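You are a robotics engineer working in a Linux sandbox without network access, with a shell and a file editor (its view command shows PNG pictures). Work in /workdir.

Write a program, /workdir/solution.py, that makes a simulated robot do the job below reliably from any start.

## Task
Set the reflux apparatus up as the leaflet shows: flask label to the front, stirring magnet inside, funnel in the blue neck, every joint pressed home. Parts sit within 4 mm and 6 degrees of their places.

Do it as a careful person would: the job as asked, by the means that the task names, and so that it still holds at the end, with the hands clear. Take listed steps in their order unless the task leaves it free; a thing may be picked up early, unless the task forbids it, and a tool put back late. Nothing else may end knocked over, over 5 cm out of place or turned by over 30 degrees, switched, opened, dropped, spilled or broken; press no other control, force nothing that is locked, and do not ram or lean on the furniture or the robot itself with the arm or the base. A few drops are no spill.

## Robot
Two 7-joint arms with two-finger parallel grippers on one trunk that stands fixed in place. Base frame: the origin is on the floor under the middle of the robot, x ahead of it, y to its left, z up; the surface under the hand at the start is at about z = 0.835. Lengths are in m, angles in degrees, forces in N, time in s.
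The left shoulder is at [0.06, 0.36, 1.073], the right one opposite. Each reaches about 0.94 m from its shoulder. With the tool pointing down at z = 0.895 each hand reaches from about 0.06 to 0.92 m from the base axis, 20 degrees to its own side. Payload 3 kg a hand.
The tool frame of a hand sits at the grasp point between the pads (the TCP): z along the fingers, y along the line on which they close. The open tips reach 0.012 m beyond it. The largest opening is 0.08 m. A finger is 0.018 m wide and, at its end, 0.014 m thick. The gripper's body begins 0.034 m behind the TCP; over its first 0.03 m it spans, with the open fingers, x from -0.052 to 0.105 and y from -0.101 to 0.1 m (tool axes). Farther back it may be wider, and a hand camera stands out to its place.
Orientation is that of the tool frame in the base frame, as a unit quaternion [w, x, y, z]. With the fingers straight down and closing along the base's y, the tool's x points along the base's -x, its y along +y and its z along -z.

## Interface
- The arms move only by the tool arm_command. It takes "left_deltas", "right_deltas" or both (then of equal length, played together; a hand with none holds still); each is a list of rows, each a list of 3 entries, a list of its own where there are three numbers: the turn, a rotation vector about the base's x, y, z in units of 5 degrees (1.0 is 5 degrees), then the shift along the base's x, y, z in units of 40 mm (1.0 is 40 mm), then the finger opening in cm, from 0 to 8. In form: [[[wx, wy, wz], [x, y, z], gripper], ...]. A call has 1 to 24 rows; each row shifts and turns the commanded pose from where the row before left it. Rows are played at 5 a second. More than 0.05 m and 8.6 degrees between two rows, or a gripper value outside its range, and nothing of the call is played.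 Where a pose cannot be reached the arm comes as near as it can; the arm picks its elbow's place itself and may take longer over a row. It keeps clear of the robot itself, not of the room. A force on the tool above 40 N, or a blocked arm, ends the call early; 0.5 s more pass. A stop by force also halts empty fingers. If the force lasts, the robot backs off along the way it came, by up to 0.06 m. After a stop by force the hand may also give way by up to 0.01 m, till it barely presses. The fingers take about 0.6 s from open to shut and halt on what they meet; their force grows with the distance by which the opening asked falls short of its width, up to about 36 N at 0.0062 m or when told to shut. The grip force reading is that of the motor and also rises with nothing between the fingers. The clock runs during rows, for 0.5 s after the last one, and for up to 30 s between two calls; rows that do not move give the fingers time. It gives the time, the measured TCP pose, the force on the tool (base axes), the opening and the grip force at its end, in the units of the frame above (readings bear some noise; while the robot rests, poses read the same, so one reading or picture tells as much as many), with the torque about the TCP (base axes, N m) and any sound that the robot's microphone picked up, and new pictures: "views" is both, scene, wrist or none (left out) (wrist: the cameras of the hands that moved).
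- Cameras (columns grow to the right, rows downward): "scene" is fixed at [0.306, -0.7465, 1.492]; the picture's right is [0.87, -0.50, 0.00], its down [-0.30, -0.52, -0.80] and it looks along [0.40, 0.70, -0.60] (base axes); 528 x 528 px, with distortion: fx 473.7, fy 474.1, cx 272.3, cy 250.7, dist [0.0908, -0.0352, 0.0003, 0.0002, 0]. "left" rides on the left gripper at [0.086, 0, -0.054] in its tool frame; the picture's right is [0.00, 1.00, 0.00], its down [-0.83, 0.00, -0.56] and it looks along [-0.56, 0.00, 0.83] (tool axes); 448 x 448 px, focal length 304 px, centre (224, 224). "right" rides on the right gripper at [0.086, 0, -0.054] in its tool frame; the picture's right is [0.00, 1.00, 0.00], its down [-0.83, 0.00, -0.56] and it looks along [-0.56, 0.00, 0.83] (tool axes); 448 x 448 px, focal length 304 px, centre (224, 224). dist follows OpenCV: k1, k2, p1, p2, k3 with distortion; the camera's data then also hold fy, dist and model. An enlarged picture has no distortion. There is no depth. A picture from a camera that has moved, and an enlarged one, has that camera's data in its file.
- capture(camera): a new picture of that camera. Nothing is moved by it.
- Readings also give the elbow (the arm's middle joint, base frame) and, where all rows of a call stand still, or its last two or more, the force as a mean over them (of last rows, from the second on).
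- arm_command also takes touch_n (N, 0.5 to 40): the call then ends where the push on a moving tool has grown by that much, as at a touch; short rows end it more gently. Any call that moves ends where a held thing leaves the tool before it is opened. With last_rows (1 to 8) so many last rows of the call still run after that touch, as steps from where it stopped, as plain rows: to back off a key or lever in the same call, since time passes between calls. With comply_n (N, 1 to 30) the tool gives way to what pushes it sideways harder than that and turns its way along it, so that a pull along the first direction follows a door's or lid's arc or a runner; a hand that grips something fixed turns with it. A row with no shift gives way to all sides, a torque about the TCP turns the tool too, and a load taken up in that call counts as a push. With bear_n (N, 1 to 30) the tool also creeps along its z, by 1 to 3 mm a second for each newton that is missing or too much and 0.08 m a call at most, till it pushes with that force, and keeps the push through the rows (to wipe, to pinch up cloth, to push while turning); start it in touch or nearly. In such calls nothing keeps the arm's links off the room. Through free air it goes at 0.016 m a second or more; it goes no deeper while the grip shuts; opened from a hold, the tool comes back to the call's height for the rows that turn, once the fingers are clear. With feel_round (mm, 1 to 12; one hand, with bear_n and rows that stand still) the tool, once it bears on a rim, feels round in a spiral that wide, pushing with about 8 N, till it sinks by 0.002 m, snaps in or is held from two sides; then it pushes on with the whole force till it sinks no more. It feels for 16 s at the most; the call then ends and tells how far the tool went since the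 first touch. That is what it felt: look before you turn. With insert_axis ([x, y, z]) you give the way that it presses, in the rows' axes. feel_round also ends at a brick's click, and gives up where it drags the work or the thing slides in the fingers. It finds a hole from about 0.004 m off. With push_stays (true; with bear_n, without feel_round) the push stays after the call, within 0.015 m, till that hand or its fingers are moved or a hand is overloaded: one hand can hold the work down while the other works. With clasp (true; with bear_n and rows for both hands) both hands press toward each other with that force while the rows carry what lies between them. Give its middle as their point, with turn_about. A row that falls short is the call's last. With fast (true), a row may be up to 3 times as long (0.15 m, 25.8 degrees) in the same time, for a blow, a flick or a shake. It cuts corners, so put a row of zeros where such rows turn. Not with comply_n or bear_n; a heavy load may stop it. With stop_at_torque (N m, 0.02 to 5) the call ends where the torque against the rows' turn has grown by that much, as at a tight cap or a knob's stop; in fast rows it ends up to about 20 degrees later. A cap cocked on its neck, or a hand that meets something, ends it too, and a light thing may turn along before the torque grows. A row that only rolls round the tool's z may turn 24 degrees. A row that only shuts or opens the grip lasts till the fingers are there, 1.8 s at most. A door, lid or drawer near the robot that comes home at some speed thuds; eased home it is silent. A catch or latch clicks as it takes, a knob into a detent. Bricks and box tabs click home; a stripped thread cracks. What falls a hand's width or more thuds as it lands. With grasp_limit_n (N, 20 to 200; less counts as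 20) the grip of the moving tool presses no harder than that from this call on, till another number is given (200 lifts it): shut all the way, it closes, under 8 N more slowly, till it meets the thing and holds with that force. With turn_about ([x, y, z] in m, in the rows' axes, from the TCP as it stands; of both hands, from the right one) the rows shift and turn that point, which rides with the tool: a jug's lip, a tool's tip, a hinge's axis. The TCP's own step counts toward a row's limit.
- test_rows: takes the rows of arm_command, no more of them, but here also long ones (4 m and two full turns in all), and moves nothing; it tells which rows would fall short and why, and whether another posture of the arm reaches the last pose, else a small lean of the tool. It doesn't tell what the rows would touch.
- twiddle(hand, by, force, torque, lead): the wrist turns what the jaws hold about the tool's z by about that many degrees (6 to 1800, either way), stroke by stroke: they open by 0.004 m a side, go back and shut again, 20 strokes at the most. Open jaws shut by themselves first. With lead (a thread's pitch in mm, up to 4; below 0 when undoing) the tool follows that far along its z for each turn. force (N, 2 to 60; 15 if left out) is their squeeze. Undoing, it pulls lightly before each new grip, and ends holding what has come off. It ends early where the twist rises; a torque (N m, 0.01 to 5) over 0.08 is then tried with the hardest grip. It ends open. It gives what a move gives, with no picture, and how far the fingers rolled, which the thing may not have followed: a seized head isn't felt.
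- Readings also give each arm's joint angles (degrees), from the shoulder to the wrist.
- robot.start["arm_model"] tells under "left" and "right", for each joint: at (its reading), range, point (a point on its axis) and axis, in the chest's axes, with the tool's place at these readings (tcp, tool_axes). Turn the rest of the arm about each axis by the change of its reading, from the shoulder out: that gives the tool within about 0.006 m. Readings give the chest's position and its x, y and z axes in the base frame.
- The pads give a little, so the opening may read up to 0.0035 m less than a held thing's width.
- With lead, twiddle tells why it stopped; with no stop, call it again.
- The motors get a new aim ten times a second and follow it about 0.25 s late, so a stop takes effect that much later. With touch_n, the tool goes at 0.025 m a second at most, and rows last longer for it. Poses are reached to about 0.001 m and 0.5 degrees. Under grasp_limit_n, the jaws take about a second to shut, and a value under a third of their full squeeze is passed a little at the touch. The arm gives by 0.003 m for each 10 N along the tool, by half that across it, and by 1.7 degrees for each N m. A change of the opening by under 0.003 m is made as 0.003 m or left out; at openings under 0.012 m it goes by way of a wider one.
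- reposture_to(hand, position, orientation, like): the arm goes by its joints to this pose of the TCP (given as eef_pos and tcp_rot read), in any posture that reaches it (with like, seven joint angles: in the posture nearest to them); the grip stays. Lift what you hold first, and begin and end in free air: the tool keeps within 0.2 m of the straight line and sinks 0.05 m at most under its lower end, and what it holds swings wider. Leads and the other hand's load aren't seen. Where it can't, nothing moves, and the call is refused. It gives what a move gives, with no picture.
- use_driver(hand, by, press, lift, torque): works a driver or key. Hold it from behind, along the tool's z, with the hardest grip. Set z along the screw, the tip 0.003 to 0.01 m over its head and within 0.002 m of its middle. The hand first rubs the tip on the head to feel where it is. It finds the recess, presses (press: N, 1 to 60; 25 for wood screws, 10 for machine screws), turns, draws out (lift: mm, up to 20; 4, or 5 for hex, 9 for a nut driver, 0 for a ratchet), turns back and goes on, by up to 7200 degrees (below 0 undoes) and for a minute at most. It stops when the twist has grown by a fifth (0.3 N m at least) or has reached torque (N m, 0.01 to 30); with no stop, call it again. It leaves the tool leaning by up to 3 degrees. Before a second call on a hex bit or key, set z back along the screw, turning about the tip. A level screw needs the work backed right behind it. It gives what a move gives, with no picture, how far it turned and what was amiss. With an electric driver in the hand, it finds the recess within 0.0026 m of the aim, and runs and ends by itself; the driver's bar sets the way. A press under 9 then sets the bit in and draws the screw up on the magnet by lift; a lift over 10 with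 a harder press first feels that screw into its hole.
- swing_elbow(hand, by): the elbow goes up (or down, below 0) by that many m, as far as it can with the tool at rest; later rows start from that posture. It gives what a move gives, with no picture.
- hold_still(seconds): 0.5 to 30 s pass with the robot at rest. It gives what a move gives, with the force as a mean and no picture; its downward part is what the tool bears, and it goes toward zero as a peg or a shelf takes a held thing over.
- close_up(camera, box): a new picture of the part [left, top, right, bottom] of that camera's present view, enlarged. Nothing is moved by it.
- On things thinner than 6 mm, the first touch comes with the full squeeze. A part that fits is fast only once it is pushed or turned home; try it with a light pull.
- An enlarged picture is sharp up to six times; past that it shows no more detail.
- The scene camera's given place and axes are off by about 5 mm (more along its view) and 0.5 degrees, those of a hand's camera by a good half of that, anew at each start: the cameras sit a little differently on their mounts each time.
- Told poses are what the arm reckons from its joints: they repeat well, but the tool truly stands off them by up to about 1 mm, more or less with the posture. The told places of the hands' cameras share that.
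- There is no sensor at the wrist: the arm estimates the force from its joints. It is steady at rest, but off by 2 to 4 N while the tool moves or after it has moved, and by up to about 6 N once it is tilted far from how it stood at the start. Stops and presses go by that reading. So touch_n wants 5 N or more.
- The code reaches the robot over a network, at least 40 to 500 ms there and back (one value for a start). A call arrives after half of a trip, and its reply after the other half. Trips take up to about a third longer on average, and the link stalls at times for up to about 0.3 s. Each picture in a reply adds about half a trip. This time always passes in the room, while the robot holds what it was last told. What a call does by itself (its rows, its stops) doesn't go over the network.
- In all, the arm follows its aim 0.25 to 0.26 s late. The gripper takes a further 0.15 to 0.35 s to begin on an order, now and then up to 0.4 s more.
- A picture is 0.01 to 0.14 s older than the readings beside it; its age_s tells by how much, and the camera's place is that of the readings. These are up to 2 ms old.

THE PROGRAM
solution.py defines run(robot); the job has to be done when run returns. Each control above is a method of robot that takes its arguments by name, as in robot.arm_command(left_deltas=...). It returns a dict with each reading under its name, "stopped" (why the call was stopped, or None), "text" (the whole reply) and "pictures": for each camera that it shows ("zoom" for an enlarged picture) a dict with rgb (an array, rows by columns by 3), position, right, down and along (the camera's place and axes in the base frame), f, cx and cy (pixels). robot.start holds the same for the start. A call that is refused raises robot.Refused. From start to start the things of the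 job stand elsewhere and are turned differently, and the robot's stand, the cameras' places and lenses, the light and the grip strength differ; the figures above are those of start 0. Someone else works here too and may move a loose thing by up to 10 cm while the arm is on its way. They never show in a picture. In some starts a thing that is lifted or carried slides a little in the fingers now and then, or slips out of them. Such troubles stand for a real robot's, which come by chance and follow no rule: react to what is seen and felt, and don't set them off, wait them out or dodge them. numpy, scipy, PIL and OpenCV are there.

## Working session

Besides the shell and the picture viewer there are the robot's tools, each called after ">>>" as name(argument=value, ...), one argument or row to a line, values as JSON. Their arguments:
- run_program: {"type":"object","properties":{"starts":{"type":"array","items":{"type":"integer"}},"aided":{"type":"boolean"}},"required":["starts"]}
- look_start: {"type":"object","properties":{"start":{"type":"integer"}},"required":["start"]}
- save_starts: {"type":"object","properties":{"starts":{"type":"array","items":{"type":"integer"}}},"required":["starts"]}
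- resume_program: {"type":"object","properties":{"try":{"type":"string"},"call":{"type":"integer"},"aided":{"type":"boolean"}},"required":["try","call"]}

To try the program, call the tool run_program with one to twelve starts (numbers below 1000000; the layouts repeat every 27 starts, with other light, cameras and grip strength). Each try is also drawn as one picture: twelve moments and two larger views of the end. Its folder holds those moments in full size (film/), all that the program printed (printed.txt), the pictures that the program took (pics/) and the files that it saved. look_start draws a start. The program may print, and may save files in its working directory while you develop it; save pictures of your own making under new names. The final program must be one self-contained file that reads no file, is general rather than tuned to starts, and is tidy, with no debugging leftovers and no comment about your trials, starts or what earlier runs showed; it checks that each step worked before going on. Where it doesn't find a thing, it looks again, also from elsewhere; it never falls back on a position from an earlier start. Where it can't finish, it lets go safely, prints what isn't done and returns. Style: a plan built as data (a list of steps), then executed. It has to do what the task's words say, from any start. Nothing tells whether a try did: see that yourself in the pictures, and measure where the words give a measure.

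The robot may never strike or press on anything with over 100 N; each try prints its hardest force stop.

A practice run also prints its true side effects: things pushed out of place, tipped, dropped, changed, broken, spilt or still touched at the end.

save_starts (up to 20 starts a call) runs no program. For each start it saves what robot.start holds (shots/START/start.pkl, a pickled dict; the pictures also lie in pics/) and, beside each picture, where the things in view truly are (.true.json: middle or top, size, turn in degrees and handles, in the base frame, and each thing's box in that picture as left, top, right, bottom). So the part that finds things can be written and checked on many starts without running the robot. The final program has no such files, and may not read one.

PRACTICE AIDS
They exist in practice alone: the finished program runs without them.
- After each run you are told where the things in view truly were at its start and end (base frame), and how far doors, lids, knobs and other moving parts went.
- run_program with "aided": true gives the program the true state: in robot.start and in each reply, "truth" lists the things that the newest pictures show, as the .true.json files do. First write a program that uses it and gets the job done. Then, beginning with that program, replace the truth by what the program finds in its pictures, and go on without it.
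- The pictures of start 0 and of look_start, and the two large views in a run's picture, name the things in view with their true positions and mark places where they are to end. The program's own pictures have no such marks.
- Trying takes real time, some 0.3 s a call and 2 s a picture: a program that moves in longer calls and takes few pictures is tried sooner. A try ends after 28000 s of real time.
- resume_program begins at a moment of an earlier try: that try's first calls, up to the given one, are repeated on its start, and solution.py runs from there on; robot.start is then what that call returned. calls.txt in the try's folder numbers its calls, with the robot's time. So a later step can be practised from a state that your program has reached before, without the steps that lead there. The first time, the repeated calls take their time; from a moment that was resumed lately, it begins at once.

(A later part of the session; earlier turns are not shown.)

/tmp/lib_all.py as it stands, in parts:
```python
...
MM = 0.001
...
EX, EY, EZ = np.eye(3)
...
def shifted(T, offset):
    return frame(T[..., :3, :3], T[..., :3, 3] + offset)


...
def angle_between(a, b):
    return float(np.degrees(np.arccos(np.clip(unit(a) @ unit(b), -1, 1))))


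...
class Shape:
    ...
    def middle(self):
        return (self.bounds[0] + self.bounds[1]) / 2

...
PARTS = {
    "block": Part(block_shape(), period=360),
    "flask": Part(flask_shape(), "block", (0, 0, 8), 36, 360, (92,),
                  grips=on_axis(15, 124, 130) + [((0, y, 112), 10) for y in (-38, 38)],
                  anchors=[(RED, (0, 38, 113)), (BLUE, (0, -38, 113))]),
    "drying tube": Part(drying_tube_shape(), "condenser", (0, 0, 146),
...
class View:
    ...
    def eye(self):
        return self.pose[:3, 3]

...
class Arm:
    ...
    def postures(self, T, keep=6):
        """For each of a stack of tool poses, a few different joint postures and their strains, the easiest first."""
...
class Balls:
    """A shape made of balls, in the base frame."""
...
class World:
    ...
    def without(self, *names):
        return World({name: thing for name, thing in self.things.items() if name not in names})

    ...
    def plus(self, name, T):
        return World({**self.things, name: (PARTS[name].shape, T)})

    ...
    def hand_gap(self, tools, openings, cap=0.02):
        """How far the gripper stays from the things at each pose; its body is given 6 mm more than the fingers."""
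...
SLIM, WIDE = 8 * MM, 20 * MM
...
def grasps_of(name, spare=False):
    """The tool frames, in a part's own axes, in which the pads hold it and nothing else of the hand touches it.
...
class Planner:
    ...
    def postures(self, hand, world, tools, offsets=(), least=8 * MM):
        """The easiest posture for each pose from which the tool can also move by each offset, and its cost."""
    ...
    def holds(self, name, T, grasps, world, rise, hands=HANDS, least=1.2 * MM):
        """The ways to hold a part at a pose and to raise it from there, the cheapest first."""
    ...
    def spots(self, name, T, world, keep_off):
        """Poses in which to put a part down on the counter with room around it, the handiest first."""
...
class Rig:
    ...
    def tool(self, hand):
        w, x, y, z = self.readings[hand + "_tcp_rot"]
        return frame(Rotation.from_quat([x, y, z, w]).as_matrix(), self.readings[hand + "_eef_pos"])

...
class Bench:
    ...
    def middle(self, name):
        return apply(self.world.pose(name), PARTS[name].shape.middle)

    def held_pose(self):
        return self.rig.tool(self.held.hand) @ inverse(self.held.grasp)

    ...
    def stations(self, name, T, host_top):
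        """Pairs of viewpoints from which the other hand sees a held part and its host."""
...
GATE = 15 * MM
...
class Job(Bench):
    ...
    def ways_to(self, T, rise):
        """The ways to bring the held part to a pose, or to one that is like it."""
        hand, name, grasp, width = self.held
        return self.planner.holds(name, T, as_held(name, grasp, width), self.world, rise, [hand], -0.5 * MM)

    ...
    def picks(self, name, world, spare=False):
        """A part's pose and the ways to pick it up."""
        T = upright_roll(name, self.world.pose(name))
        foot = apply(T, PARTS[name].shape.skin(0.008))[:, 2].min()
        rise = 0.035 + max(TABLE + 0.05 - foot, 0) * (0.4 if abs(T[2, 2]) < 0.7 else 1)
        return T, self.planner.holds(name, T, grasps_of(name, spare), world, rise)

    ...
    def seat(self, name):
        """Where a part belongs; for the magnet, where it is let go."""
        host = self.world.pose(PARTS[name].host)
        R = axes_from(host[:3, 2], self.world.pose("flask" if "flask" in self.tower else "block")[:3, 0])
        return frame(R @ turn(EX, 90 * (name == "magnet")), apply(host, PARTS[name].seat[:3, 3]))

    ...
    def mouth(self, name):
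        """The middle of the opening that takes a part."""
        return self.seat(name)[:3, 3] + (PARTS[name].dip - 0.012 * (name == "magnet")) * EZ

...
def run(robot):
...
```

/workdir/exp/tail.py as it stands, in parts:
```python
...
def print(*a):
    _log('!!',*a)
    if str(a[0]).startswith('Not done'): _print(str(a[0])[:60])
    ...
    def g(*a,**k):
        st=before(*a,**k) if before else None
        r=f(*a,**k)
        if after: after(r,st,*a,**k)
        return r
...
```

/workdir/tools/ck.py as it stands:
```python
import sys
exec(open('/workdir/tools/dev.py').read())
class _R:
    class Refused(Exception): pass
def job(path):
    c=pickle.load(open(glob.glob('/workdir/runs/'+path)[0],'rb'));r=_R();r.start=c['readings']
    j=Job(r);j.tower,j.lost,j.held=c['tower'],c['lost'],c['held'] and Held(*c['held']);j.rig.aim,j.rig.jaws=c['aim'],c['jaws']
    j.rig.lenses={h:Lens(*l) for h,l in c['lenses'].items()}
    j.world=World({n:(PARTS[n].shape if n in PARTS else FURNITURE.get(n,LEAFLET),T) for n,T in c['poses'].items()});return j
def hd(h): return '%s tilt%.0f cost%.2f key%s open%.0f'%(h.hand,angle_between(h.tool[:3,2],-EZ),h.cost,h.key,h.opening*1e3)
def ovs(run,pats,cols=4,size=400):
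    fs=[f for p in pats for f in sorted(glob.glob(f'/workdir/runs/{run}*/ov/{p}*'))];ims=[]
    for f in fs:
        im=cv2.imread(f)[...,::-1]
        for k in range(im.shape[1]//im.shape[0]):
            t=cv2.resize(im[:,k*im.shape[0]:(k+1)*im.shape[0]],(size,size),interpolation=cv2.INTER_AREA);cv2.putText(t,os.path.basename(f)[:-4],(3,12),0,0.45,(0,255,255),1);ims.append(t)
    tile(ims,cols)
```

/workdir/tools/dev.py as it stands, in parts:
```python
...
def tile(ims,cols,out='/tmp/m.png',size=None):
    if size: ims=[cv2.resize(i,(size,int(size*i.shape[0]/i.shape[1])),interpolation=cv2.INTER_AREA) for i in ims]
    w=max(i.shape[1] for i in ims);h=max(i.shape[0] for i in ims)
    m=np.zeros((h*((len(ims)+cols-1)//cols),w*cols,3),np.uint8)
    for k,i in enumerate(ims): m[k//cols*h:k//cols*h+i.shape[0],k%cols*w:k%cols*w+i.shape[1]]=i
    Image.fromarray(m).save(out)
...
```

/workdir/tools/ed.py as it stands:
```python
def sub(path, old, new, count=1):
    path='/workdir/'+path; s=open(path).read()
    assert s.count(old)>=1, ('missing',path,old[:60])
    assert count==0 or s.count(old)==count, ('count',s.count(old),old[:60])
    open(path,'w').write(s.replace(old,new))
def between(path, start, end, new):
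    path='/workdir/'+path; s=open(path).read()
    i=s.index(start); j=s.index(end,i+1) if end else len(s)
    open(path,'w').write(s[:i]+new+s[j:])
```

```bash
cd /workdir && cat > tools/lg.sh <<'E'
#!/bin/bash
# brief log: lg.sh RUN [from-call to-call]
awk -v a=${2:-0} -v b=${3:-99999} '{c=substr($1,2)+0} c>=a && c<=b' runs/$1*/log.txt | sed -E 's/^\[([0-9]+) [0-9]+s c[0-9]+\]/\1/; s/  +/ /g; s/np.float64//; s/\[ /[/g' | uniq | cut -c1-${W:-130}
E
chmod +x tools/lg.sh; for s in 2 11; do echo == $s; tools/lg.sh 018_start$s | grep -vE 'refit|gw|search' ; done; echo == 5;  tools/lg.sh 018_start5 0 200
```

```text
== 2
0 STEP find the parts
53 STEP set the heating block up
53 goal [735.7 -119.4 835.4] []
53 drag right 2.44 116.1mm 133.0d
68 drag right 1.88 56.7mm 41.8d
82 STEP flask into the block, label to the front
82 take flask right tilt77 cost0.15 key(False, 6, (90.0)) open50
99 held flask q0.76 tip [0.8 -0.2 -1.2] 0.7d w28.1
124 host block q0.77 [0.78 0.76] [0.1 -0.9 0.6] 0.3d
124 held flask q0.80 tip [0.6 -2. -0.6] 1.2d w28.1
125 lined right tilt16 cost0.00 keyNone open50
128 insert tip-seat [0. -0.1 38.5] 0.2d
130 inserted True tip-seat [0.1 -0.3 1.2] 0.2d
137 HEARD snap
139 pressed locked 1/1 tip-seat [0.2 0.1 -0.2] 0.3d
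142 STEP dial thermometer into the block's well
142 !! dial thermometer into the block's well: the fingers cannot get at the thermometer
142 !! Not done: dial thermometer into the block's well; stirring magnet into the flask; adaptor into the red neck; sleeve onto th
154 END real 403s
== 11
0 STEP find the parts
39 STEP set the heating block up
39 goal [635.1 -29.8 835.8] ['adaptor']
39 take adaptor left tilt0 cost0.48 key(False, 78, 0) open41
54 held adaptor q0.70 tip [-0.4 -0.8 -0.3] 1.2d w18.8
54 put_down adaptor [638.6 380.2 846.1]
62 STOP arm_command stopped in row 6 (left hand): the force on the tool changed by as much as was asked; the c
66 drag left 2.72 103.2mm 85.4d
86 drag left 1.12 9.0mm 3.3d
100 STEP flask into the block, label to the front
100 take flask left tilt0 cost0.11 key(False, 0, (45.0)) open50
112 held flask q0.64 tip [-4.3 -3.8 -0.2] 2.6d w28.0
139 host block q0.66 [0.72 0.6 ] [0.2 -0.7 -0.1] 0.1d
139 held flask q0.60 tip [4.9 0.7 0.7] 2.3d w28.0
153 host block q0.67 [0.61 0.73] [0.1 0.2 -0.1] 0.1d
153 held flask q0.60 tip [0.1 0.3 0.1] 0.2d w28.0
154 lined left tilt0 cost0.00 keyNone open50
157 insert tip-seat [0.4 0.1 37.7] 0.1d
159 inserted True tip-seat [0.5 0.3 1.3] 0.1d
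167 HEARD snap
169 pressed locked 1/1 tip-seat [-0.1 0.4 0.1] 0.2d
172 STEP dial thermometer into the block's well
172 take dial left tilt62 cost0.15 key(False, 9, 0) open52
200 !! dial thermometer into the block's well: the dial is not where it was
217 take dial left tilt62 cost0.16 key(False, 9, 0) open52
233 !! dial thermometer into the block's well: the dial is not where it was
250 take dial left tilt62 cost0.16 key(False, 9, 0) open52
265 !! dial thermometer into the block's well: the dial is not where it was
282 take dial left tilt62 cost0.16 key(False, 9, 0) open52
298 !! dial thermometer into the block's well: the dial is not where it was
315 take dial left tilt62 cost0.16 key(False, 9, 0) open52
330 !! dial thermometer into the block's well: the dial is not where it was
347 take dial left tilt62 cost0.16 key(False, 9, 0) open52
362 !! dial thermometer into the block's well: the dial is not where it was
379 take dial left tilt62 cost0.16 key(False, 9, 0) open52
394 !! dial thermometer into the block's well: the dial is not where it was
411 take dial left tilt62 cost0.16 key(False, 9, 0) open52
427 !! dial thermometer into the block's well: the dial is not where it was
427 !! Not done: dial thermometer into the block's well; stirring magnet into the flask; adaptor into the red neck; sleeve onto th
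433 END real 654s
== 5
0 STEP find the parts
39 search block 14 q0.74 m0.74 [744.2 -30.4 863. ] [-0. -0. 1.] 180
39 search flask 14 q0.80 m0.54 [685.1 213.9 884. ] [0.9 -0.44 -0.04] 64
39 search drying tube 14 q0.66 m0.61 [605.6 -22.7 846. ] [0.54 0.84 0. ] 147
39 search thermometer 14 q0.82 m0.70 [775.3 301.4 925.4] [0.02 0.02 1. ] 177
39 search bung 14 q0.84 m0.77 [815.4 88.8 844.9] [0.57 -0.79 0.22] 107
39 search stopper 14 q0.62 m0.49 [604.7 -73.4 857.3] [-0.29 -0.62 -0.72] -3
39 search sleeve 14 q0.75 m0.64 [624.4 -348.5 871. ] [0.01 -0.01 1. ] -92
39 search condenser 14 q0.76 m0.61 [782.1 -152.7 918. ] [0. -0. 1.] -98
39 search funnel 14 q0.66 m0.29 [580. -249.2 858.7] [-0.95 -0.05 -0.3 ] 83
39 search adaptor 14 q0.95 m0.83 [621.6 60.6 845.1] [-0.97 0.24 0.01] 74
39 search dial 14 q0.78 m0.74 [711.7 73.8 852.2] [0.87 -0.5 -0.04] 44
39 search magnet 14 q0.78 m0.65 [612.7 -292.8 868.7] [-0.44 0.9 -0. ] -153
52 search funnel 3 q0.49 m0.35 [577.2 -250.8 867.5] [-0.98 -0.08 -0.16] 97
64 search funnel 6 q0.64 m0.31 [579.9 -249.3 859.5] [-0.95 -0.05 -0.3 ] 86
138 search funnel 14 q0.39 m0.17 [550.7 -248.4 852.8] [0.98 -0.05 0.21] 87
138 !! find the parts: not to be found: funnel
151 search funnel 3 q0.30 m0.20 [576.1 -255.2 868.5] [0.92 0.03 0.38] -90
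163 search funnel 6 q0.59 m0.28 [579.8 -249.3 859.6] [-0.95 -0.05 -0.3 ] 87
```

```bash
cd /workdir && tools/lg.sh 018_start9 | grep -vE 'refit|gw|search|insert |lined' | tail -n +1 | cut -c1-110
```

```text
0 STEP find the parts
39 STEP set the heating block up
39 goal [715.2 -40.7 835. ] ['dial']
39 take dial left tilt2 cost0.26 key(False, 36, 0) open52
54 held dial q0.83 tip [0.5 0.4 -0.8] 0.1d w30.4
54 put_down dial [692.1 329.3 854.2]
68 drag right 3.36 43.6mm 89.6d
92 drag right 1.16 12.5mm 3.4d
106 STEP flask into the block, label to the front
106 take flask right tilt49 cost0.21 key(False, 18, (105.0)) open50
121 held flask q0.74 tip [-0.3 1.5 -1.9] 1.2d w30.0
148 host block q0.77 [0.74 0.81] [-0.3 -0.7 0.3] 0.1d
148 held flask q0.67 tip [-0.7 -2.2 0. ] 1.5d w30.0
154 inserted True tip-seat [0.3 0.2 2.1] 0.2d
161 HEARD snap
163 pressed locked 1/1 tip-seat [0.1 -0. 0.6] 0.8d
166 STEP dial thermometer into the block's well
166 take dial left tilt31 cost0.22 key(False, 21, 0) open52
184 !! dial thermometer into the block's well: the dial is not where it was
199 take dial left tilt35 cost0.20 key(False, 15, 0) open52
214 held dial q0.61 tip [1.5 -0.2 4.2] 2.2d w30.7
240 host block q0.74 [0.74 0.73 0.79 0.67] [0.3 0.1 0.4] 0.3d
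240 held dial q0.67 tip [3.6 1.6 3.6] 1.9d w30.7
255 host block q0.75 [0.81 0.68 0.75 0.73] [0.1 0. -0.1] 0.0d
255 held dial q0.64 tip [0.1 -0.4 -0.3] 0.1d w30.7
261 inserted True tip-seat [0.2 0.1 1.4] 0.2d
264 STEP stirring magnet into the flask
264 take magnet right tilt0 cost1.11 key(False, 17, 0) open30
284 held magnet q0.93 tip [0.2 -0.1 0.3] 1.1d w8.6
300 host flask q0.70 [0.74 0.57 0.68 0.7 ] [-0.8 0.2 -0.3] 0.8d
300 held magnet q0.68 tip [-1.1 -1.3 0.5] 0.8d w8.6
304 inserted True tip-seat [0.1 0.1 1.9] 0.3d
307 STEP adaptor into the red neck
307 take adaptor right tilt1 cost1.09 key(False, 33, 0) open29
323 held adaptor q0.86 tip [-0.3 -0.7 -0.1] 0.7d w18.8
343 host flask q0.70 [0.73 0.61 0.71 0.7 ] [0.4 -0.1 -0.2] 0.1d
343 held adaptor q0.62 tip [-0.2 0.3 -1.3] 2.0d w18.8
349 inserted True tip-seat [0.3 -0. 1.2] 0.2d
354 HEARD snap
356 pressed locked 2/2 tip-seat [-0.2 0.1 0.1] 0.1d
359 STEP sleeve onto the adaptor
359 take sleeve right tilt0 cost0.30 key(False, 46, 0) open40
393 host adaptor q0.87 [0.88 0.86] [0.4 -0.4 -0.8] 0.0d
393 held sleeve q0.53 tip [-0.4 1.4 0.3] 0.4d w20.1
398 STOP arm_command stopped in row 2 (right hand): the force on the tool changed by as much as was asked; the
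399 STOP arm_command stopped in row 3 (right hand): the force on the tool changed by as much as was asked; the
399 inserted False tip-seat [0.6 -0.5 9.4] 0.3d
400 !! sleeve onto the adaptor: the sleeve does not go into the adaptor
431 host adaptor q0.67 [0.59 0.75] [0.3 0. 0.8] 0.0d
431 held sleeve q0.57 tip [-0.8 0.1 -0.8] 0.3d w20.1
437 inserted True tip-seat [-0.3 0. 1. ] 0.2d
444 HEARD snap
446 pressed locked 3/3 tip-seat [0.5 0.3 -0.5] 1.0d
449 STEP stem thermometer through the sleeve
449 take thermometer left tilt14 cost0.03 key(False, 6, 0) open26
468 held thermometer q0.87 tip [3.6 0.8 -0.9] 4.0d w5.6
491 host sleeve q0.80 [0.8 0.78 0.82 0.81] [0.3 -0.1 0. ] 0.0d
491 held thermometer q0.81 tip [-0.3 1.2 0.1] 8.2d w5.6
507 host sleeve q0.79 [0.81 0.8 0.79 0.77] [0.1 -0.1 -0.1] 0.0d
507 held thermometer q0.79 tip [-0.2 0.5 -0.6] 2.2d w5.6
515 inserted True tip-seat [-0.6 0. 1.2] 0.4d
522 HEARD snap
524 pressed locked 4/4 tip-seat [0.4 -0.3 -0.2] 0.7d
527 STEP funnel into the blue neck
527 take funnel right tilt9 cost0.53 key(False, 124, (90.0)) open40
546 held funnel q0.69 tip [2. 0.7 -7.3] 4.0d w18.2
546 put_down funnel [615.2 308.8 850. ]
560 take funnel right tilt45 cost0.21 key(False, 108, (105.0)) open40
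573 held funnel q0.81 tip [1.1 0.4 1.3] 1.8d w19.5
599 host flask q0.68 [0.68 0.74 0.63 0.72] [-0.6 0.1 0.4] 0.4d
599 held funnel q0.66 tip [-0.2 1.6 -0.2] 5.2d w19.5
612 host flask q0.69 [0.63 0.71 0.71 0.75] [-0.1 -0.1 -0.3] 0.0d
612 held funnel q0.64 tip [0.2 -0.2 0.4] 0.6d w19.5
618 inserted True tip-seat [-0.4 -0.1 2.2] 0.2d
623 HEARD snap
625 pressed locked 5/5 tip-seat [-0.3 0.2 1. ] 0.3d
628 STEP stopper into the funnel
628 nudge stopper right 2.00 6 20.0mm 45.0d
659 nudge stopper right 2.00 4 10.0mm 30.0d
672 take stopper right tilt14 cost1.15 key(False, 85, 0) open31
684 !! stopper into the funnel: the stopper is not where it was
697 take stopper right tilt7 cost0.30 key(False, 39, 0) open43
710 held stopper q0.74 tip [-1.3 -0. -0.3] 0.8d w22.8
736 host funnel q0.66 [nan 0.66] [-0.5 -0.4 0.3] 0.0d
736 held stopper q0.68 tip [-1.8 0.1 1.2] 0.8d w22.8
742 inserted True tip-seat [0.5 -0. 1. ] 0.1d
747 HEARD snap
749 pressed locked 6/6 tip-seat [0.5 0.5 -0.4] 0.5d
752 STEP condenser into the middle neck
752 nudge drying tube right 2.00 20 190.0mm 0.0d
773 take drying tube right tilt2 cost0.43 key(False, 81, 0) open40
785 held drying tube q0.71 tip [0.2 -0.1 -0.3] 0.1d w18.5
785 put_down drying tube [690.7 179.3 847. ]
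797 nudge condenser right 2.00 2 10.0mm 0.0d
816 nudge condenser right 2.00 2 10.0mm 0.0d
826 nudge condenser right 2.00 2 10.0mm 0.0d
836 nudge condenser right 2.00 2 10.0mm 0.0d
846 nudge condenser right 2.00 2 10.0mm 0.0d
856 nudge condenser right 2.00 2 10.0mm 0.0d
866 nudge condenser right 2.00 2 10.0mm 0.0d
876 nudge condenser right 2.00 2 10.0mm 0.0d
886 nudge condenser right 2.00 2 10.0mm 0.0d
899 !! condenser into the middle neck: the condenser cannot be taken in a fitting grasp
899 nudge condenser right 2.00 2 10.0mm 0.0d
912 nudge condenser right 2.00 2 10.0mm 0.0d
925 nudge condenser right 2.00 2 10.0mm 0.0d
938 nudge condenser right 2.00 2 10.0mm 0.0d
948 nudge condenser right 2.00 2 10.0mm 0.0d
958 nudge condenser right 2.00 2 10.0mm 0.0d
968 nudge condenser right 2.00 2 10.0mm 0.0d
978 nudge condenser right 2.00 2 10.0mm 0.0d
991 nudge condenser right 2.00 2 10.0mm 0.0d
1004 nudge condenser right 2.00 2 10.0mm 0.0d
1015 STOP arm_command stopped in row 2 (right hand): the force on the tool passed its limit at 40 N (the readi
1017 !! condenser into the middle neck: the condenser cannot be taken in a fitting grasp
1017 nudge condenser right 2.00 2 10.0mm 0.0d
1030 take condenser right tilt19 cost1.20 key(False, 170, (75.0)) open40
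1042 held condenser q0.82 tip [2. -0.4 -9.4] 4.2d w19.5
1066 host flask q0.70 [0.68 0.75 0.71 0.68] [0.5 0.1 -0.4] 0.2d
1066 held condenser q0.63 tip [-2.3 -10.4 -0.9] 6.2d w19.5
1076 host flask q0.71 [0.72 0.69 0.69 0.77] [-0.1 0.1 0.1] 0.0d
1076 held condenser q0.62 tip [-0.2 -0.2 0.3] 2.2d w19.5
1082 inserted True tip-seat [-0.4 -0.7 0.8] 0.2d
1087 HEARD snap
1089 pressed locked 7/7 tip-seat [0.4 -0.2 -0.2] 0.2d
1092 STEP drying tube onto the condenser
1092 take drying tube right tilt31 cost0.13 key(False, 21, 0) open44
1115 held drying tube q0.90 tip [-1. -0.2 -0.9] 1.0d w23.1
1136 host condenser q0.55 [0.45 0.44 0.65 0.65] [-0.2 0.4 0.2] 0.0d
1136 held drying tube q0.36 tip [-1.1 1. -0.9] 0.9d w23.1
1136 held drying tube q0.12 tip [0. 0. 0.] 0.0d w23.1
1136 !! drying tube onto the condenser: the drying tube does not show in the hand
1159 host condenser q0.55 [0.45 0.45 0.65 0.66] [0.1 0.4 0.1] 0.0d
1159 held drying tube q0.36 tip [0.2 0.1 0.1] 1.2d w23.1
1159 held drying tube q0.34 tip [0. 0.1 0.3] 0.3d w23.1
1165 inserted True tip-seat [-0.2 -0.1 1.6] 0.1d
1170 HEARD snap
1172 pressed locked 8/8 tip-seat [-0.1 -0.2 0.3] 0.7d
1175 STEP bung into the drying tube
1175 take bung right tilt1 cost0.18 key(False, 117, 0) open41
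1200 held bung q0.46 tip [1.7 -1.6 0.7] 1.3d w12.9
1523 !! Not done: bung into the drying tube
1557 END real 1924s
```

```bash
cd /workdir && tools/lg.sh 018_start9 1175 1330 | head -24; tools/lg.sh 018_start9 1523; tools/lg.sh 018_start11 172 240; tools/lg.sh 018_start9 393 446 | grep gw; cat > /tmp/a.py <<'E'
exec(open('/workdir/tools/ck.py').read())
import shutil
fs=[glob.glob(f'/workdir/runs/018_start{s}/ov/{p}*')[0] for s,p in [(9,'1200_held'),(9,'1159_held'),(9,'0184'),(9,'0684'),(11,'0200'),(11,'0233'),(9,'1015' if 0 else '1042_held')]]
ims=[]
for f in fs:
    im=cv2.imread(f)[...,::-1]
    for k in range(im.shape[1]//im.shape[0]):
        t=cv2.resize(im[:,k*im.shape[0]:(k+1)*im.shape[0]],(360,360),interpolation=cv2.INTER_AREA);cv2.putText(t,f[-30:-4],(3,12),0,0.45,(0,255,255),1);ims.append(t)
tile(ims,4)
E
python3 /tmp/a.py
```

```text
1175 STEP bung into the drying tube
1175 take bung right tilt1 cost0.18 key(False, 117, 0) open41
1193 refit bung q0.82 0.9mm 0.4d
1195 refit bung q0.74 0.1mm 0.0d
1197 refit bung q0.52 0.9mm 0.5d
1200 held bung q0.46 tip [1.7 -1.6 0.7] 1.3d w12.9
1223 !! bung into the drying tube: the bung cannot be lined up
1268 !! bung into the drying tube: the bung cannot be lined up
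1309 !! bung into the drying tube: the bung cannot be lined up
1523 !! bung into the drying tube: the bung cannot be lined up
1523 !! Not done: bung into the drying tube
1557 END real 1924s
172 STEP dial thermometer into the block's well
172 take dial left tilt62 cost0.15 key(False, 9, 0) open52
193 refit dial q0.83 3.9mm 0.5d
196 refit dial q0.61 4.0mm 4.4d
198 refit dial q0.18 1.5mm 1.0d
200 !! dial thermometer into the block's well: the dial is not where it was
217 search dial 3 q0.81 m0.71 [586.2 139.1 853.3] [-0.68 0.73 -0.03] 46
217 take dial left tilt62 cost0.16 key(False, 9, 0) open52
226 refit dial q0.83 3.3mm 1.0d
229 refit dial q0.60 1.8mm 1.6d
231 refit dial q0.17 0.3mm 0.8d
233 !! dial thermometer into the block's well: the dial is not where it was
398 gw 8.9 tip-seat [0.6 -0.6 9.4] 0.3d F [0.6 0.5 1. ] M [-0.12 0.03] w20.1
399 gw 8.4 tip-seat [0.6 -0.5 9.4] 0.3d F [0.2 0.6 0.1] M [-0.2 0.01] w20.1
436 gw 4.3 tip-seat [0.4 0. 6.1] 0.3d F [-1.9 0.2 0.2] M [0.09 -0.06] w20.1
437 gw 5.1 tip-seat [-0.3 0. 1. ] 0.2d F [-0.9 1.1 0.7] M [-0.09 -0.16] w20.1
438 gw 2.0 tip-seat [-0.1 -0. 0.9] 0.2d F [-1.3 1. 3.7] M [-0.1 -0.13] w20.1
439 gw 2.0 tip-seat [-0.2 0.1 0.8] 0.3d F [-0.5 0.1 6.9] M [-0.13 -0.17] w20.1
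440 gw 2.0 tip-seat [-0.1 0.2 0.8] 0.4d F [-1. -0.4 10.1] M [-0.12 -0.16] w20.1
441 gw 2.0 tip-seat [-0.1 0.2 0.7] 0.9d F [0.5 0.6 13.5] M [0.04 -0.04] w20.1
442 gw 2.0 tip-seat [0.1 0.2 0.6] 1.0d F [-1.7 -1.3 16.8] M [0.02 -0.02] w20.1
443 gw 2.0 tip-seat [0.1 0.3 0.5] 1.0d F [-0.7 -0.1 18.1] M [0.05 -0.05] w20.1
444 gw 2.0 tip-seat [0.5 0.2 -0.5] 1.2d F [2.5 -0.1 19.6] M [-0.05 -0.09] w20.1Traceback (most recent call last):
  File "/tmp/a.py", line 3, in <module>
    fs=[glob.glob(f'/workdir/runs/018_start{s}/ov/{p}*')[0] for s,p in [(9,'1200_held'),(9,'1159_held'),(9,'0184'),(9,'0684'),(11,'0200'),(11,'0233'),(9,'1015' if 0 else '1042_held')]]
        ~~~~~~~~~~~~~~~~~~~~~~~~~~~~~~~~~~~~~~~~~~~~~~~~^^^
IndexError: list index out of range
```

View /tmp/m.png

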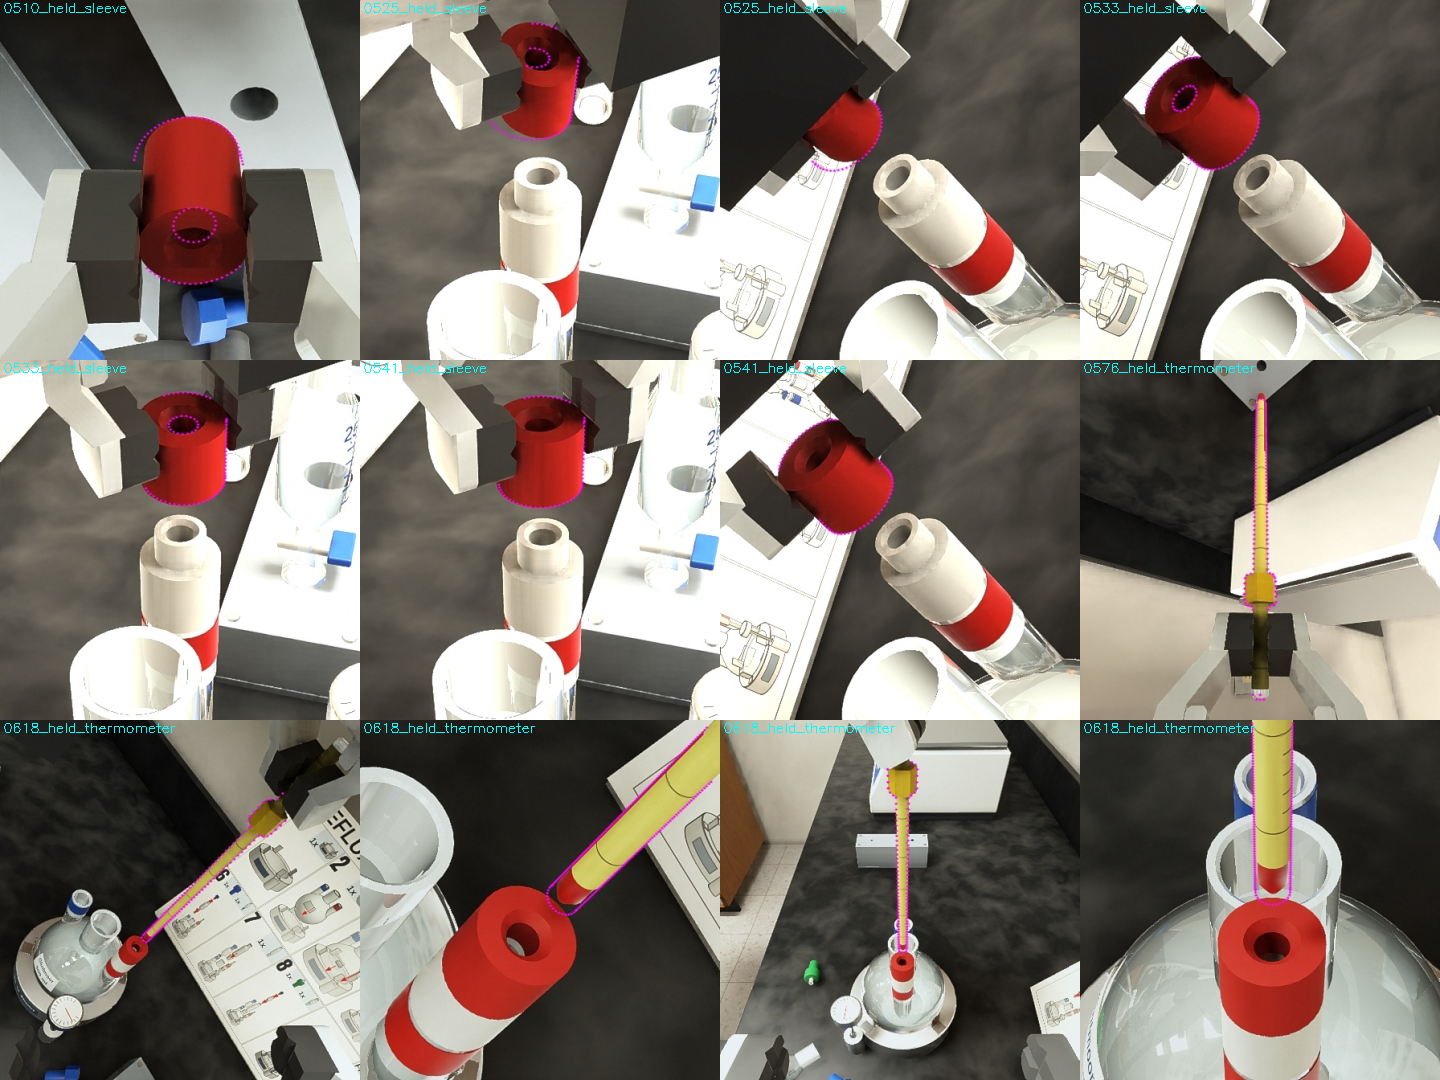

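```bash
cd /workdir && cat > tools/ov.py <<'E'
import sys,glob,cv2,os,numpy as np
# ov.py [-s size] RUN:pat ...   (pat = call number, optionally followed by text)
a=sys.argv[1:];size=300
if a[0]=='-s': size=int(a[1]);a=a[2:]
if os.path.exists('/tmp/m.png'): os.remove('/tmp/m.png')
ims=[]
for x in a:
    if ':' in x: run,x=x.split(':')
    n=''.join(c for c in x if c.isdigit());t=x[len(n):]
    fs=[f for f in sorted(glob.glob(f'/workdir/runs/{run.replace("s","_start")}/ov/*{t}*')) if int(os.path.basename(f)[:4])<=int(n)]
    f=fs[-1];im=cv2.imread(f);h=im.shape[0]
    for k in range(im.shape[1]//h):
        t=cv2.resize(im[:,k*h:(k+1)*h],(size,size),interpolation=cv2.INTER_AREA);cv2.putText(t,os.path.basename(f)[:-4],(3,12),0,0.42,(255,255,0),1);ims.append(t)
c=min(len(ims),1250//size);ims+=[ims[0]*0]*(-len(ims)%c)
cv2.imwrite('/tmp/m.png',np.vstack([np.hstack(ims[i:i+c]) for i in range(0,len(ims),c)]))
E
python3 tools/ov.py 018s9:1197 1200 1159held 184 684 018s11:196 198
```

```text
(no output)
```

View /tmp/m.png

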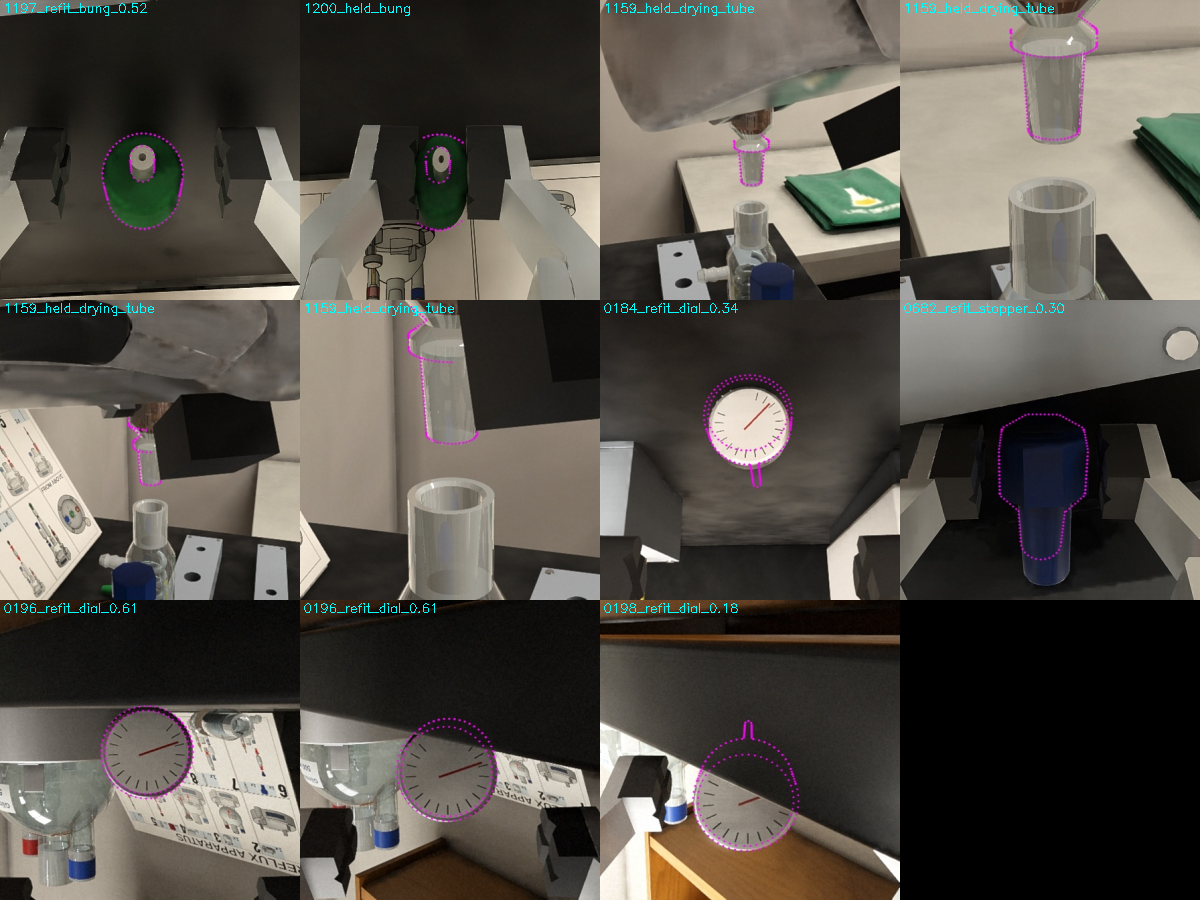

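```bash
cd /workdir && tools/lg.sh 018_start9 797 826;tools/lg.sh 018_start9 1004 1030; sed -n '1011,1017p' runs/018_start9/calls.txt; cat > /tmp/a.py <<'E'
exec(open('/workdir/tools/ck.py').read())
j=job('018_start9/ck_752.pkl');n='condenser'
W=j.world.without('drying tube');T=W.pose(n);print(T)
for d in (0,0.02,0.05,0.08):
  for sg in (1,-1):
    j.world=W.plus(n,shifted(T,sg*d*T[:3,2]));t=j.world.pose(n);g=grasps_of(n);tools=t@g.frames;k=tools[:,2,2]<-0.9
    gap=j.world.without(n).hand_gap(tools[k],g.widths[k]+SLIM);q,c=j.planner.postures('right',j.world.without(n),tools[k][gap>0.002]) if (gap>0.002).any() else (0,np.array([]))
    print(d*sg,j.middle(n),len(j.picks(n,j.world)[1]),k.sum(),(gap>0.002).sum(),np.isfinite(c).sum())
print('start 2');j=job('018_start2/ck_142.pkl');n='thermometer'
T,p=j.picks(n,j.world);print(len(p),[hd(h) for h in p[:2]],len({h.key for h in p}));sp=j.planner.spots(n,T,j.world,j.reserved);print(len(sp))
for pose,c in sp[:8]:
    hs=j.planner.holds(n,shifted(pose,1.5*MM*EZ),grasps_of(n),j.world,0.05);print(pose[:3,3],round(c,2),len(hs),len({h.key for h in hs}&{h.key for h in p}))
print(j.world.pose('dial'),len(j.picks('dial',j.world)[1]),len(j.picks('dial',j.world,True)[1]),len(j.picks('dial',j.world.without(n))[1]),len(j.picks('dial',j.world.without(n),True)[1]))
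E
OMP_NUM_THREADS=1 python3 -W ignore /tmp/a.py
```

```text
797 refit drying tube q0.67 10.2mm 1.1d
797 nudge condenser right 2.00 2 10.0mm 0.0d
810 refit condenser q0.80 1.5mm 5.9d
810 refit condenser q0.48 0.7mm 0.4d
816 refit condenser q0.83 2.6mm 12.2d
816 refit condenser q0.55 2.0mm 8.1d
816 nudge condenser right 2.00 2 10.0mm 0.0d
820 refit condenser q0.80 0.2mm 0.3d
820 refit condenser q0.49 0.3mm 1.5d
826 refit condenser q0.84 0.8mm 0.1d
826 refit condenser q0.51 2.1mm 8.6d
826 nudge condenser right 2.00 2 10.0mm 0.0d
1004 refit condenser q0.79 0.6mm 1.4d
1004 refit condenser q0.47 1.8mm 7.2d
1004 nudge condenser right 2.00 2 10.0mm 0.0d
1011 refit condenser q0.82 0.8mm 1.3d
1011 refit condenser q0.44 0.5mm 0.7d
1015 STOP arm_command stopped in row 2 (right hand): the force on the tool passed its limit at 40 N (the reading
1017 refit condenser q0.83 7.8mm 2.6d
1017 refit condenser q0.48 7.4mm 1.3d
1017 !! condenser into the middle neck: the condenser cannot be taken in a fitting grasp
1017 nudge condenser right 2.00 2 10.0mm 0.0d
1024 refit condenser q0.78 1.0mm 2.0d
1024 refit condenser q0.47 0.9mm 1.3d
1030 refit condenser q0.80 0.5mm 2.7d
1030 refit condenser q0.49 2.4mm 8.8d
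1030 take condenser right tilt19 cost1.20 key(False, 170, (75.0)) open40
1011 1383.4 s close_up
1012 1384.8 s arm_command
1013 1386.7 s arm_command
1014 1387.5 s arm_command
1015 1388.4 s arm_command
1016 1390.5 s arm_command
1017 1390.6 s close_up
[[-0.545  0.083  0.834  0.762]
 [ 0.825 -0.125  0.551 -0.496]
 [ 0.15   0.989 -0.     0.849]
 [ 0.     0.     0.     1.   ]]
0 [ 0.836 -0.457  0.848] 4 96 11 4
0 [ 0.836 -0.457  0.848] 4 96 11 4
0.02 [ 0.853 -0.446  0.848] 4 96 2 2
-0.02 [ 0.819 -0.468  0.848] 6 96 15 6
0.05 [ 0.878 -0.43   0.848] 0 96 0 0
-0.05 [ 0.794 -0.485  0.848] 10 96 18 10
0.08 [ 0.903 -0.413  0.848] 0 96 0 0
-0.08 [ 0.769 -0.501  0.848] 10 96 20 12
start 2
1203 ['left tilt15 cost0.03 key(False, 6, 0) open26', 'left tilt15 cost0.03 key(False, 51, 0) open26'] 84
36
[ 0.602 -0.084  0.847] 0.05 26 12
[ 0.616 -0.096  0.847] 0.09 33 15
[0.616 0.077 0.847] 0.09 0 0
[0.689 0.065 0.847] 0.1 0 0
[ 0.601 -0.023  0.847] 0.11 0 0
[0.792 0.021 0.847] 0.14 36 17
[0.619 0.021 0.847] 0.14 0 0
[0.751 0.064 0.847] 0.15 32 16
[[-0.261 -0.515  0.816  0.799]
 [-0.413 -0.705 -0.577  0.272]
 [ 0.872 -0.488 -0.029  0.855]
 [ 0.     0.     0.     1.   ]] 0 0 0 3
```

```bash
cd /workdir && python3 - <<'E'
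exec(open('/workdir/tools/ed.py').read())
sub('tools/ck.py',"j.rig.aim,j.rig.jaws=c['aim'],c['jaws']","j.rig.aim,j.rig.jaws=c['aim'],c['jaws'];j.rig.locked=c.get('locked',0);j.reserved={n:(Balls(*b),np.eye(4)) for n,b in c.get('reserved',{}).items()}")
E
cat > /tmp/a.py <<'E'
exec(open('/workdir/tools/ck.py').read())
j=job('018_start9/ck_752.pkl');n='condenser'
j.world=j.world.without('drying tube');T,p=j.picks(n,j.world);print([hd(h) for h in p])
seats=j.planner.holds(n,j.seat(n),grasps_of(n),j.world,PARTS[n].dip+GATE);print(len(seats),sorted({(h.hand[0],h.key[1],int(h.key[2])) for h in seats if h.key[2] in (60,75,90,105,120)}))
print([(int(angle_between(g[:3,2],-EZ)),(g[2,3]*1e3).round()) for g in [h.grasp for h in p]])
sp=j.planner.spots(n,T,j.world,j.reserved);print(len(sp))
for pose,c in sp[:12]:
    hs=j.planner.holds(n,shifted(pose,1.5*MM*EZ),grasps_of(n),j.world,0.05);print(pose[:3,3],pose[:3,0],round(c,2),len(hs),len({(h.hand,h.key) for h in hs}&{(h.hand,h.key) for h in p}),len({h.key for h in hs}&{h.key for h in p}),len({(h.hand,h.key) for h in hs}&{(h.hand,h.key) for h in seats}))
print('bung');j=job('018_start9/ck_1557.pkl');n='bung';print(j.held.hand,j.held.width)
ways=j.ways_to(j.seat(n),.036);print([hd(h) for h in ways[:3]])
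j.rig.readings.update({'right_eef_pos':shifted(ways[0].tool,.036*EZ)[:3,3],'right_tcp_rot':np.roll(Rotation.from_matrix(ways[0].tool[:3,:3]).as_quat(),1),'right_joint angles':ways[0].q})
print(len(j.stations(n,j.held_pose(),j.mouth(n))))
vp=j.planner.viewpoints
def spy(*a):
    for el in (-25,-10,5,20,35,50):
        r=vp(*a[:5],(el,));print(el,sorted(set(r[1].tolist())),r[0].min(initial=9).round(2))
    return vp(*a)
j.planner.viewpoints=spy;j.stations(n,j.held_pose(),j.mouth(n))
E
OMP_NUM_THREADS=1 python3 -W ignore /tmp/a.py
```

```text
['right tilt16 cost0.53 key(False, 178, np.float64(75.0)) open40', 'right tilt16 cost0.64 key(False, 179, np.float64(75.0)) open40', 'right tilt16 cost0.98 key(False, 175, np.float64(75.0)) open40', 'right tilt16 cost1.08 key(False, 176, np.float64(75.0)) open40']
764 [('r', 111, 60), ('r', 111, 75), ('r', 114, 60), ('r', 114, 75), ('r', 135, 90), ('r', 135, 105), ('r', 135, 120), ('r', 136, 90), ('r', 136, 105), ('r', 136, 120), ('r', 138, 60), ('r', 138, 75), ('r', 138, 90), ('r', 138, 105), ('r', 139, 60), ('r', 139, 75), ('r', 139, 90), ('r', 139, 105), ('r', 140, 60), ('r', 140, 75), ('r', 140, 90), ('r', 140, 105), ('r', 141, 60), ('r', 141, 75), ('r', 141, 90), ('r', 141, 105), ('r', 142, 60), ('r', 142, 75), ('r', 142, 90), ('r', 142, 105), ('r', 143, 60), ('r', 143, 75), ('r', 143, 90), ('r', 143, 105), ('r', 144, 60), ('r', 144, 75), ('r', 144, 90), ('r', 144, 105), ('r', 145, 60), ('r', 145, 75), ('r', 145, 90), ('r', 145, 105), ('r', 146, 60), ('r', 146, 75), ('r', 146, 90), ('r', 146, 105), ('r', 147, 60), ('r', 147, 75), ('r', 147, 90), ('r', 147, 105), ('r', 148, 60), ('r', 148, 75), ('r', 148, 90), ('r', 148, 105), ('r', 149, 60), ('r', 149, 75), ('r', 149, 90), ('r', 149, 105), ('r', 150, 60), ('r', 150, 75), ('r', 150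, 90), ('r', 150, 105), ('r', 151, 60), ('r', 151, 75), ('r', 151, 90), ('r', 151, 105), ('r', 152, 60), ('r', 152, 75), ('r', 152, 90), ('r', 152, 105), ('r', 153, 60), ('r', 153, 75), ('r', 153, 90), ('r', 153, 105), ('r', 154, 60), ('r', 154, 75), ('r', 154, 90), ('r', 154, 105), ('r', 155, 60), ('r', 155, 75), ('r', 155, 90), ('r', 155, 105), ('r', 156, 60), ('r', 156, 75), ('r', 156, 90), ('r', 156, 105), ('r', 157, 60), ('r', 157, 75), ('r', 157, 90), ('r', 157, 105), ('r', 158, 60), ('r', 158, 75), ('r', 158, 90), ('r', 158, 105), ('r', 159, 60), ('r', 159, 75), ('r', 159, 90), ('r', 159, 105), ('r', 160, 60), ('r', 160, 75), ('r', 160, 90), ('r', 160, 105), ('r', 161, 60), ('r', 161, 75), ('r', 161, 90), ('r', 161, 105), ('r', 162, 60), ('r', 162, 75), ('r', 162, 90), ('r', 162, 105), ('r', 163, 60), ('r', 163, 75), ('r', 163, 90), ('r', 163, 105), ('r', 164, 60), ('r', 164, 75), ('r', 164, 90), ('r', 164, 105), ('r', 165, 60), ('r', 165, 75), ('r', 165, 90), ('r', 165, 105), ('r', 166, 60), ('r', 166, 75), ('r', 166, 90), ('r', 166, 105), ('r', 167, 60), ('r', 167, 75), ('r', 167, 90), ('r', 167, 105), ('r', 168, 60), ('r', 168, 75), ('r', 168, 90), ('r', 168, 105), ('r', 169, 60), ('r', 169, 75), ('r', 169, 90), ('r', 169, 105), ('r', 170, 60), ('r', 170, 75), ('r', 170, 90), ('r', 170, 105), ('r', 171, 60), ('r', 172, 60), ('r', 172, 75), ('r', 172, 90), ('r', 172, 105), ('r', 173, 60), ('r', 173, 75), ('r', 173, 90), ('r', 173, 105)]
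[(105, np.float64(155.0)), (105, np.float64(155.0)), (105, np.float64(155.0)), (105, np.float64(155.0))]
36
[0.615 0.246 0.85 ] [-1.  0.  0.] 0.61 14 0 0 0
[0.789 0.329 0.85 ] [-0. -1.  0.] 0.64 37 0 0 0
[0.915 0.323 0.85 ] [ 1. -0.  0.] 0.75 0 0 0 0
[0.885 0.156 0.85 ] [-1.  0.  0.] 0.77 0 0 0 0
[0.873 0.252 0.85 ] [0.866 0.5   0.   ] 0.8 0 0 0 0
[0.957 0.107 0.85 ] [-0.866 -0.5    0.   ] 0.8 0 0 0 0
[0.957 0.197 0.85 ] [-0.866 -0.5    0.   ] 0.81 0 0 0 0
[0.987 0.251 0.85 ] [ 0.5   -0.866  0.   ] 0.82 3 0 0 0
[0.873 0.342 0.85 ] [0.866 0.5   0.   ] 0.82 0 0 0 0
[0.873 0.167 0.85 ] [-0.866  0.5    0.   ] 0.82 0 0 0 0
[0.957 0.312 0.85 ] [ 0.866 -0.5    0.   ] 0.83 0 0 0 0
[0.843 0.168 0.85 ] [-0.5    0.866  0.   ] 0.85 0 0 0 0
bung
right 0.0149
['right tilt76 cost0.25 keyNone open35', 'right tilt76 cost0.25 keyNone open35', 'right tilt76 cost0.25 keyNone open35']
4
-25 [0, 15, 30, 45, 60, 75, 225, 240, 255, 270, 285, 300, 315, 330, 345] 0.01
-10 [0, 15, 30, 45, 60, 225, 240, 255, 270, 285, 300, 315, 330, 345] 0.5
5 [30, 45, 60, 240, 255, 270, 285, 300] 0.5
20 [45] 2.12
35 [] 9.0
50 [240, 255] 1.76
```

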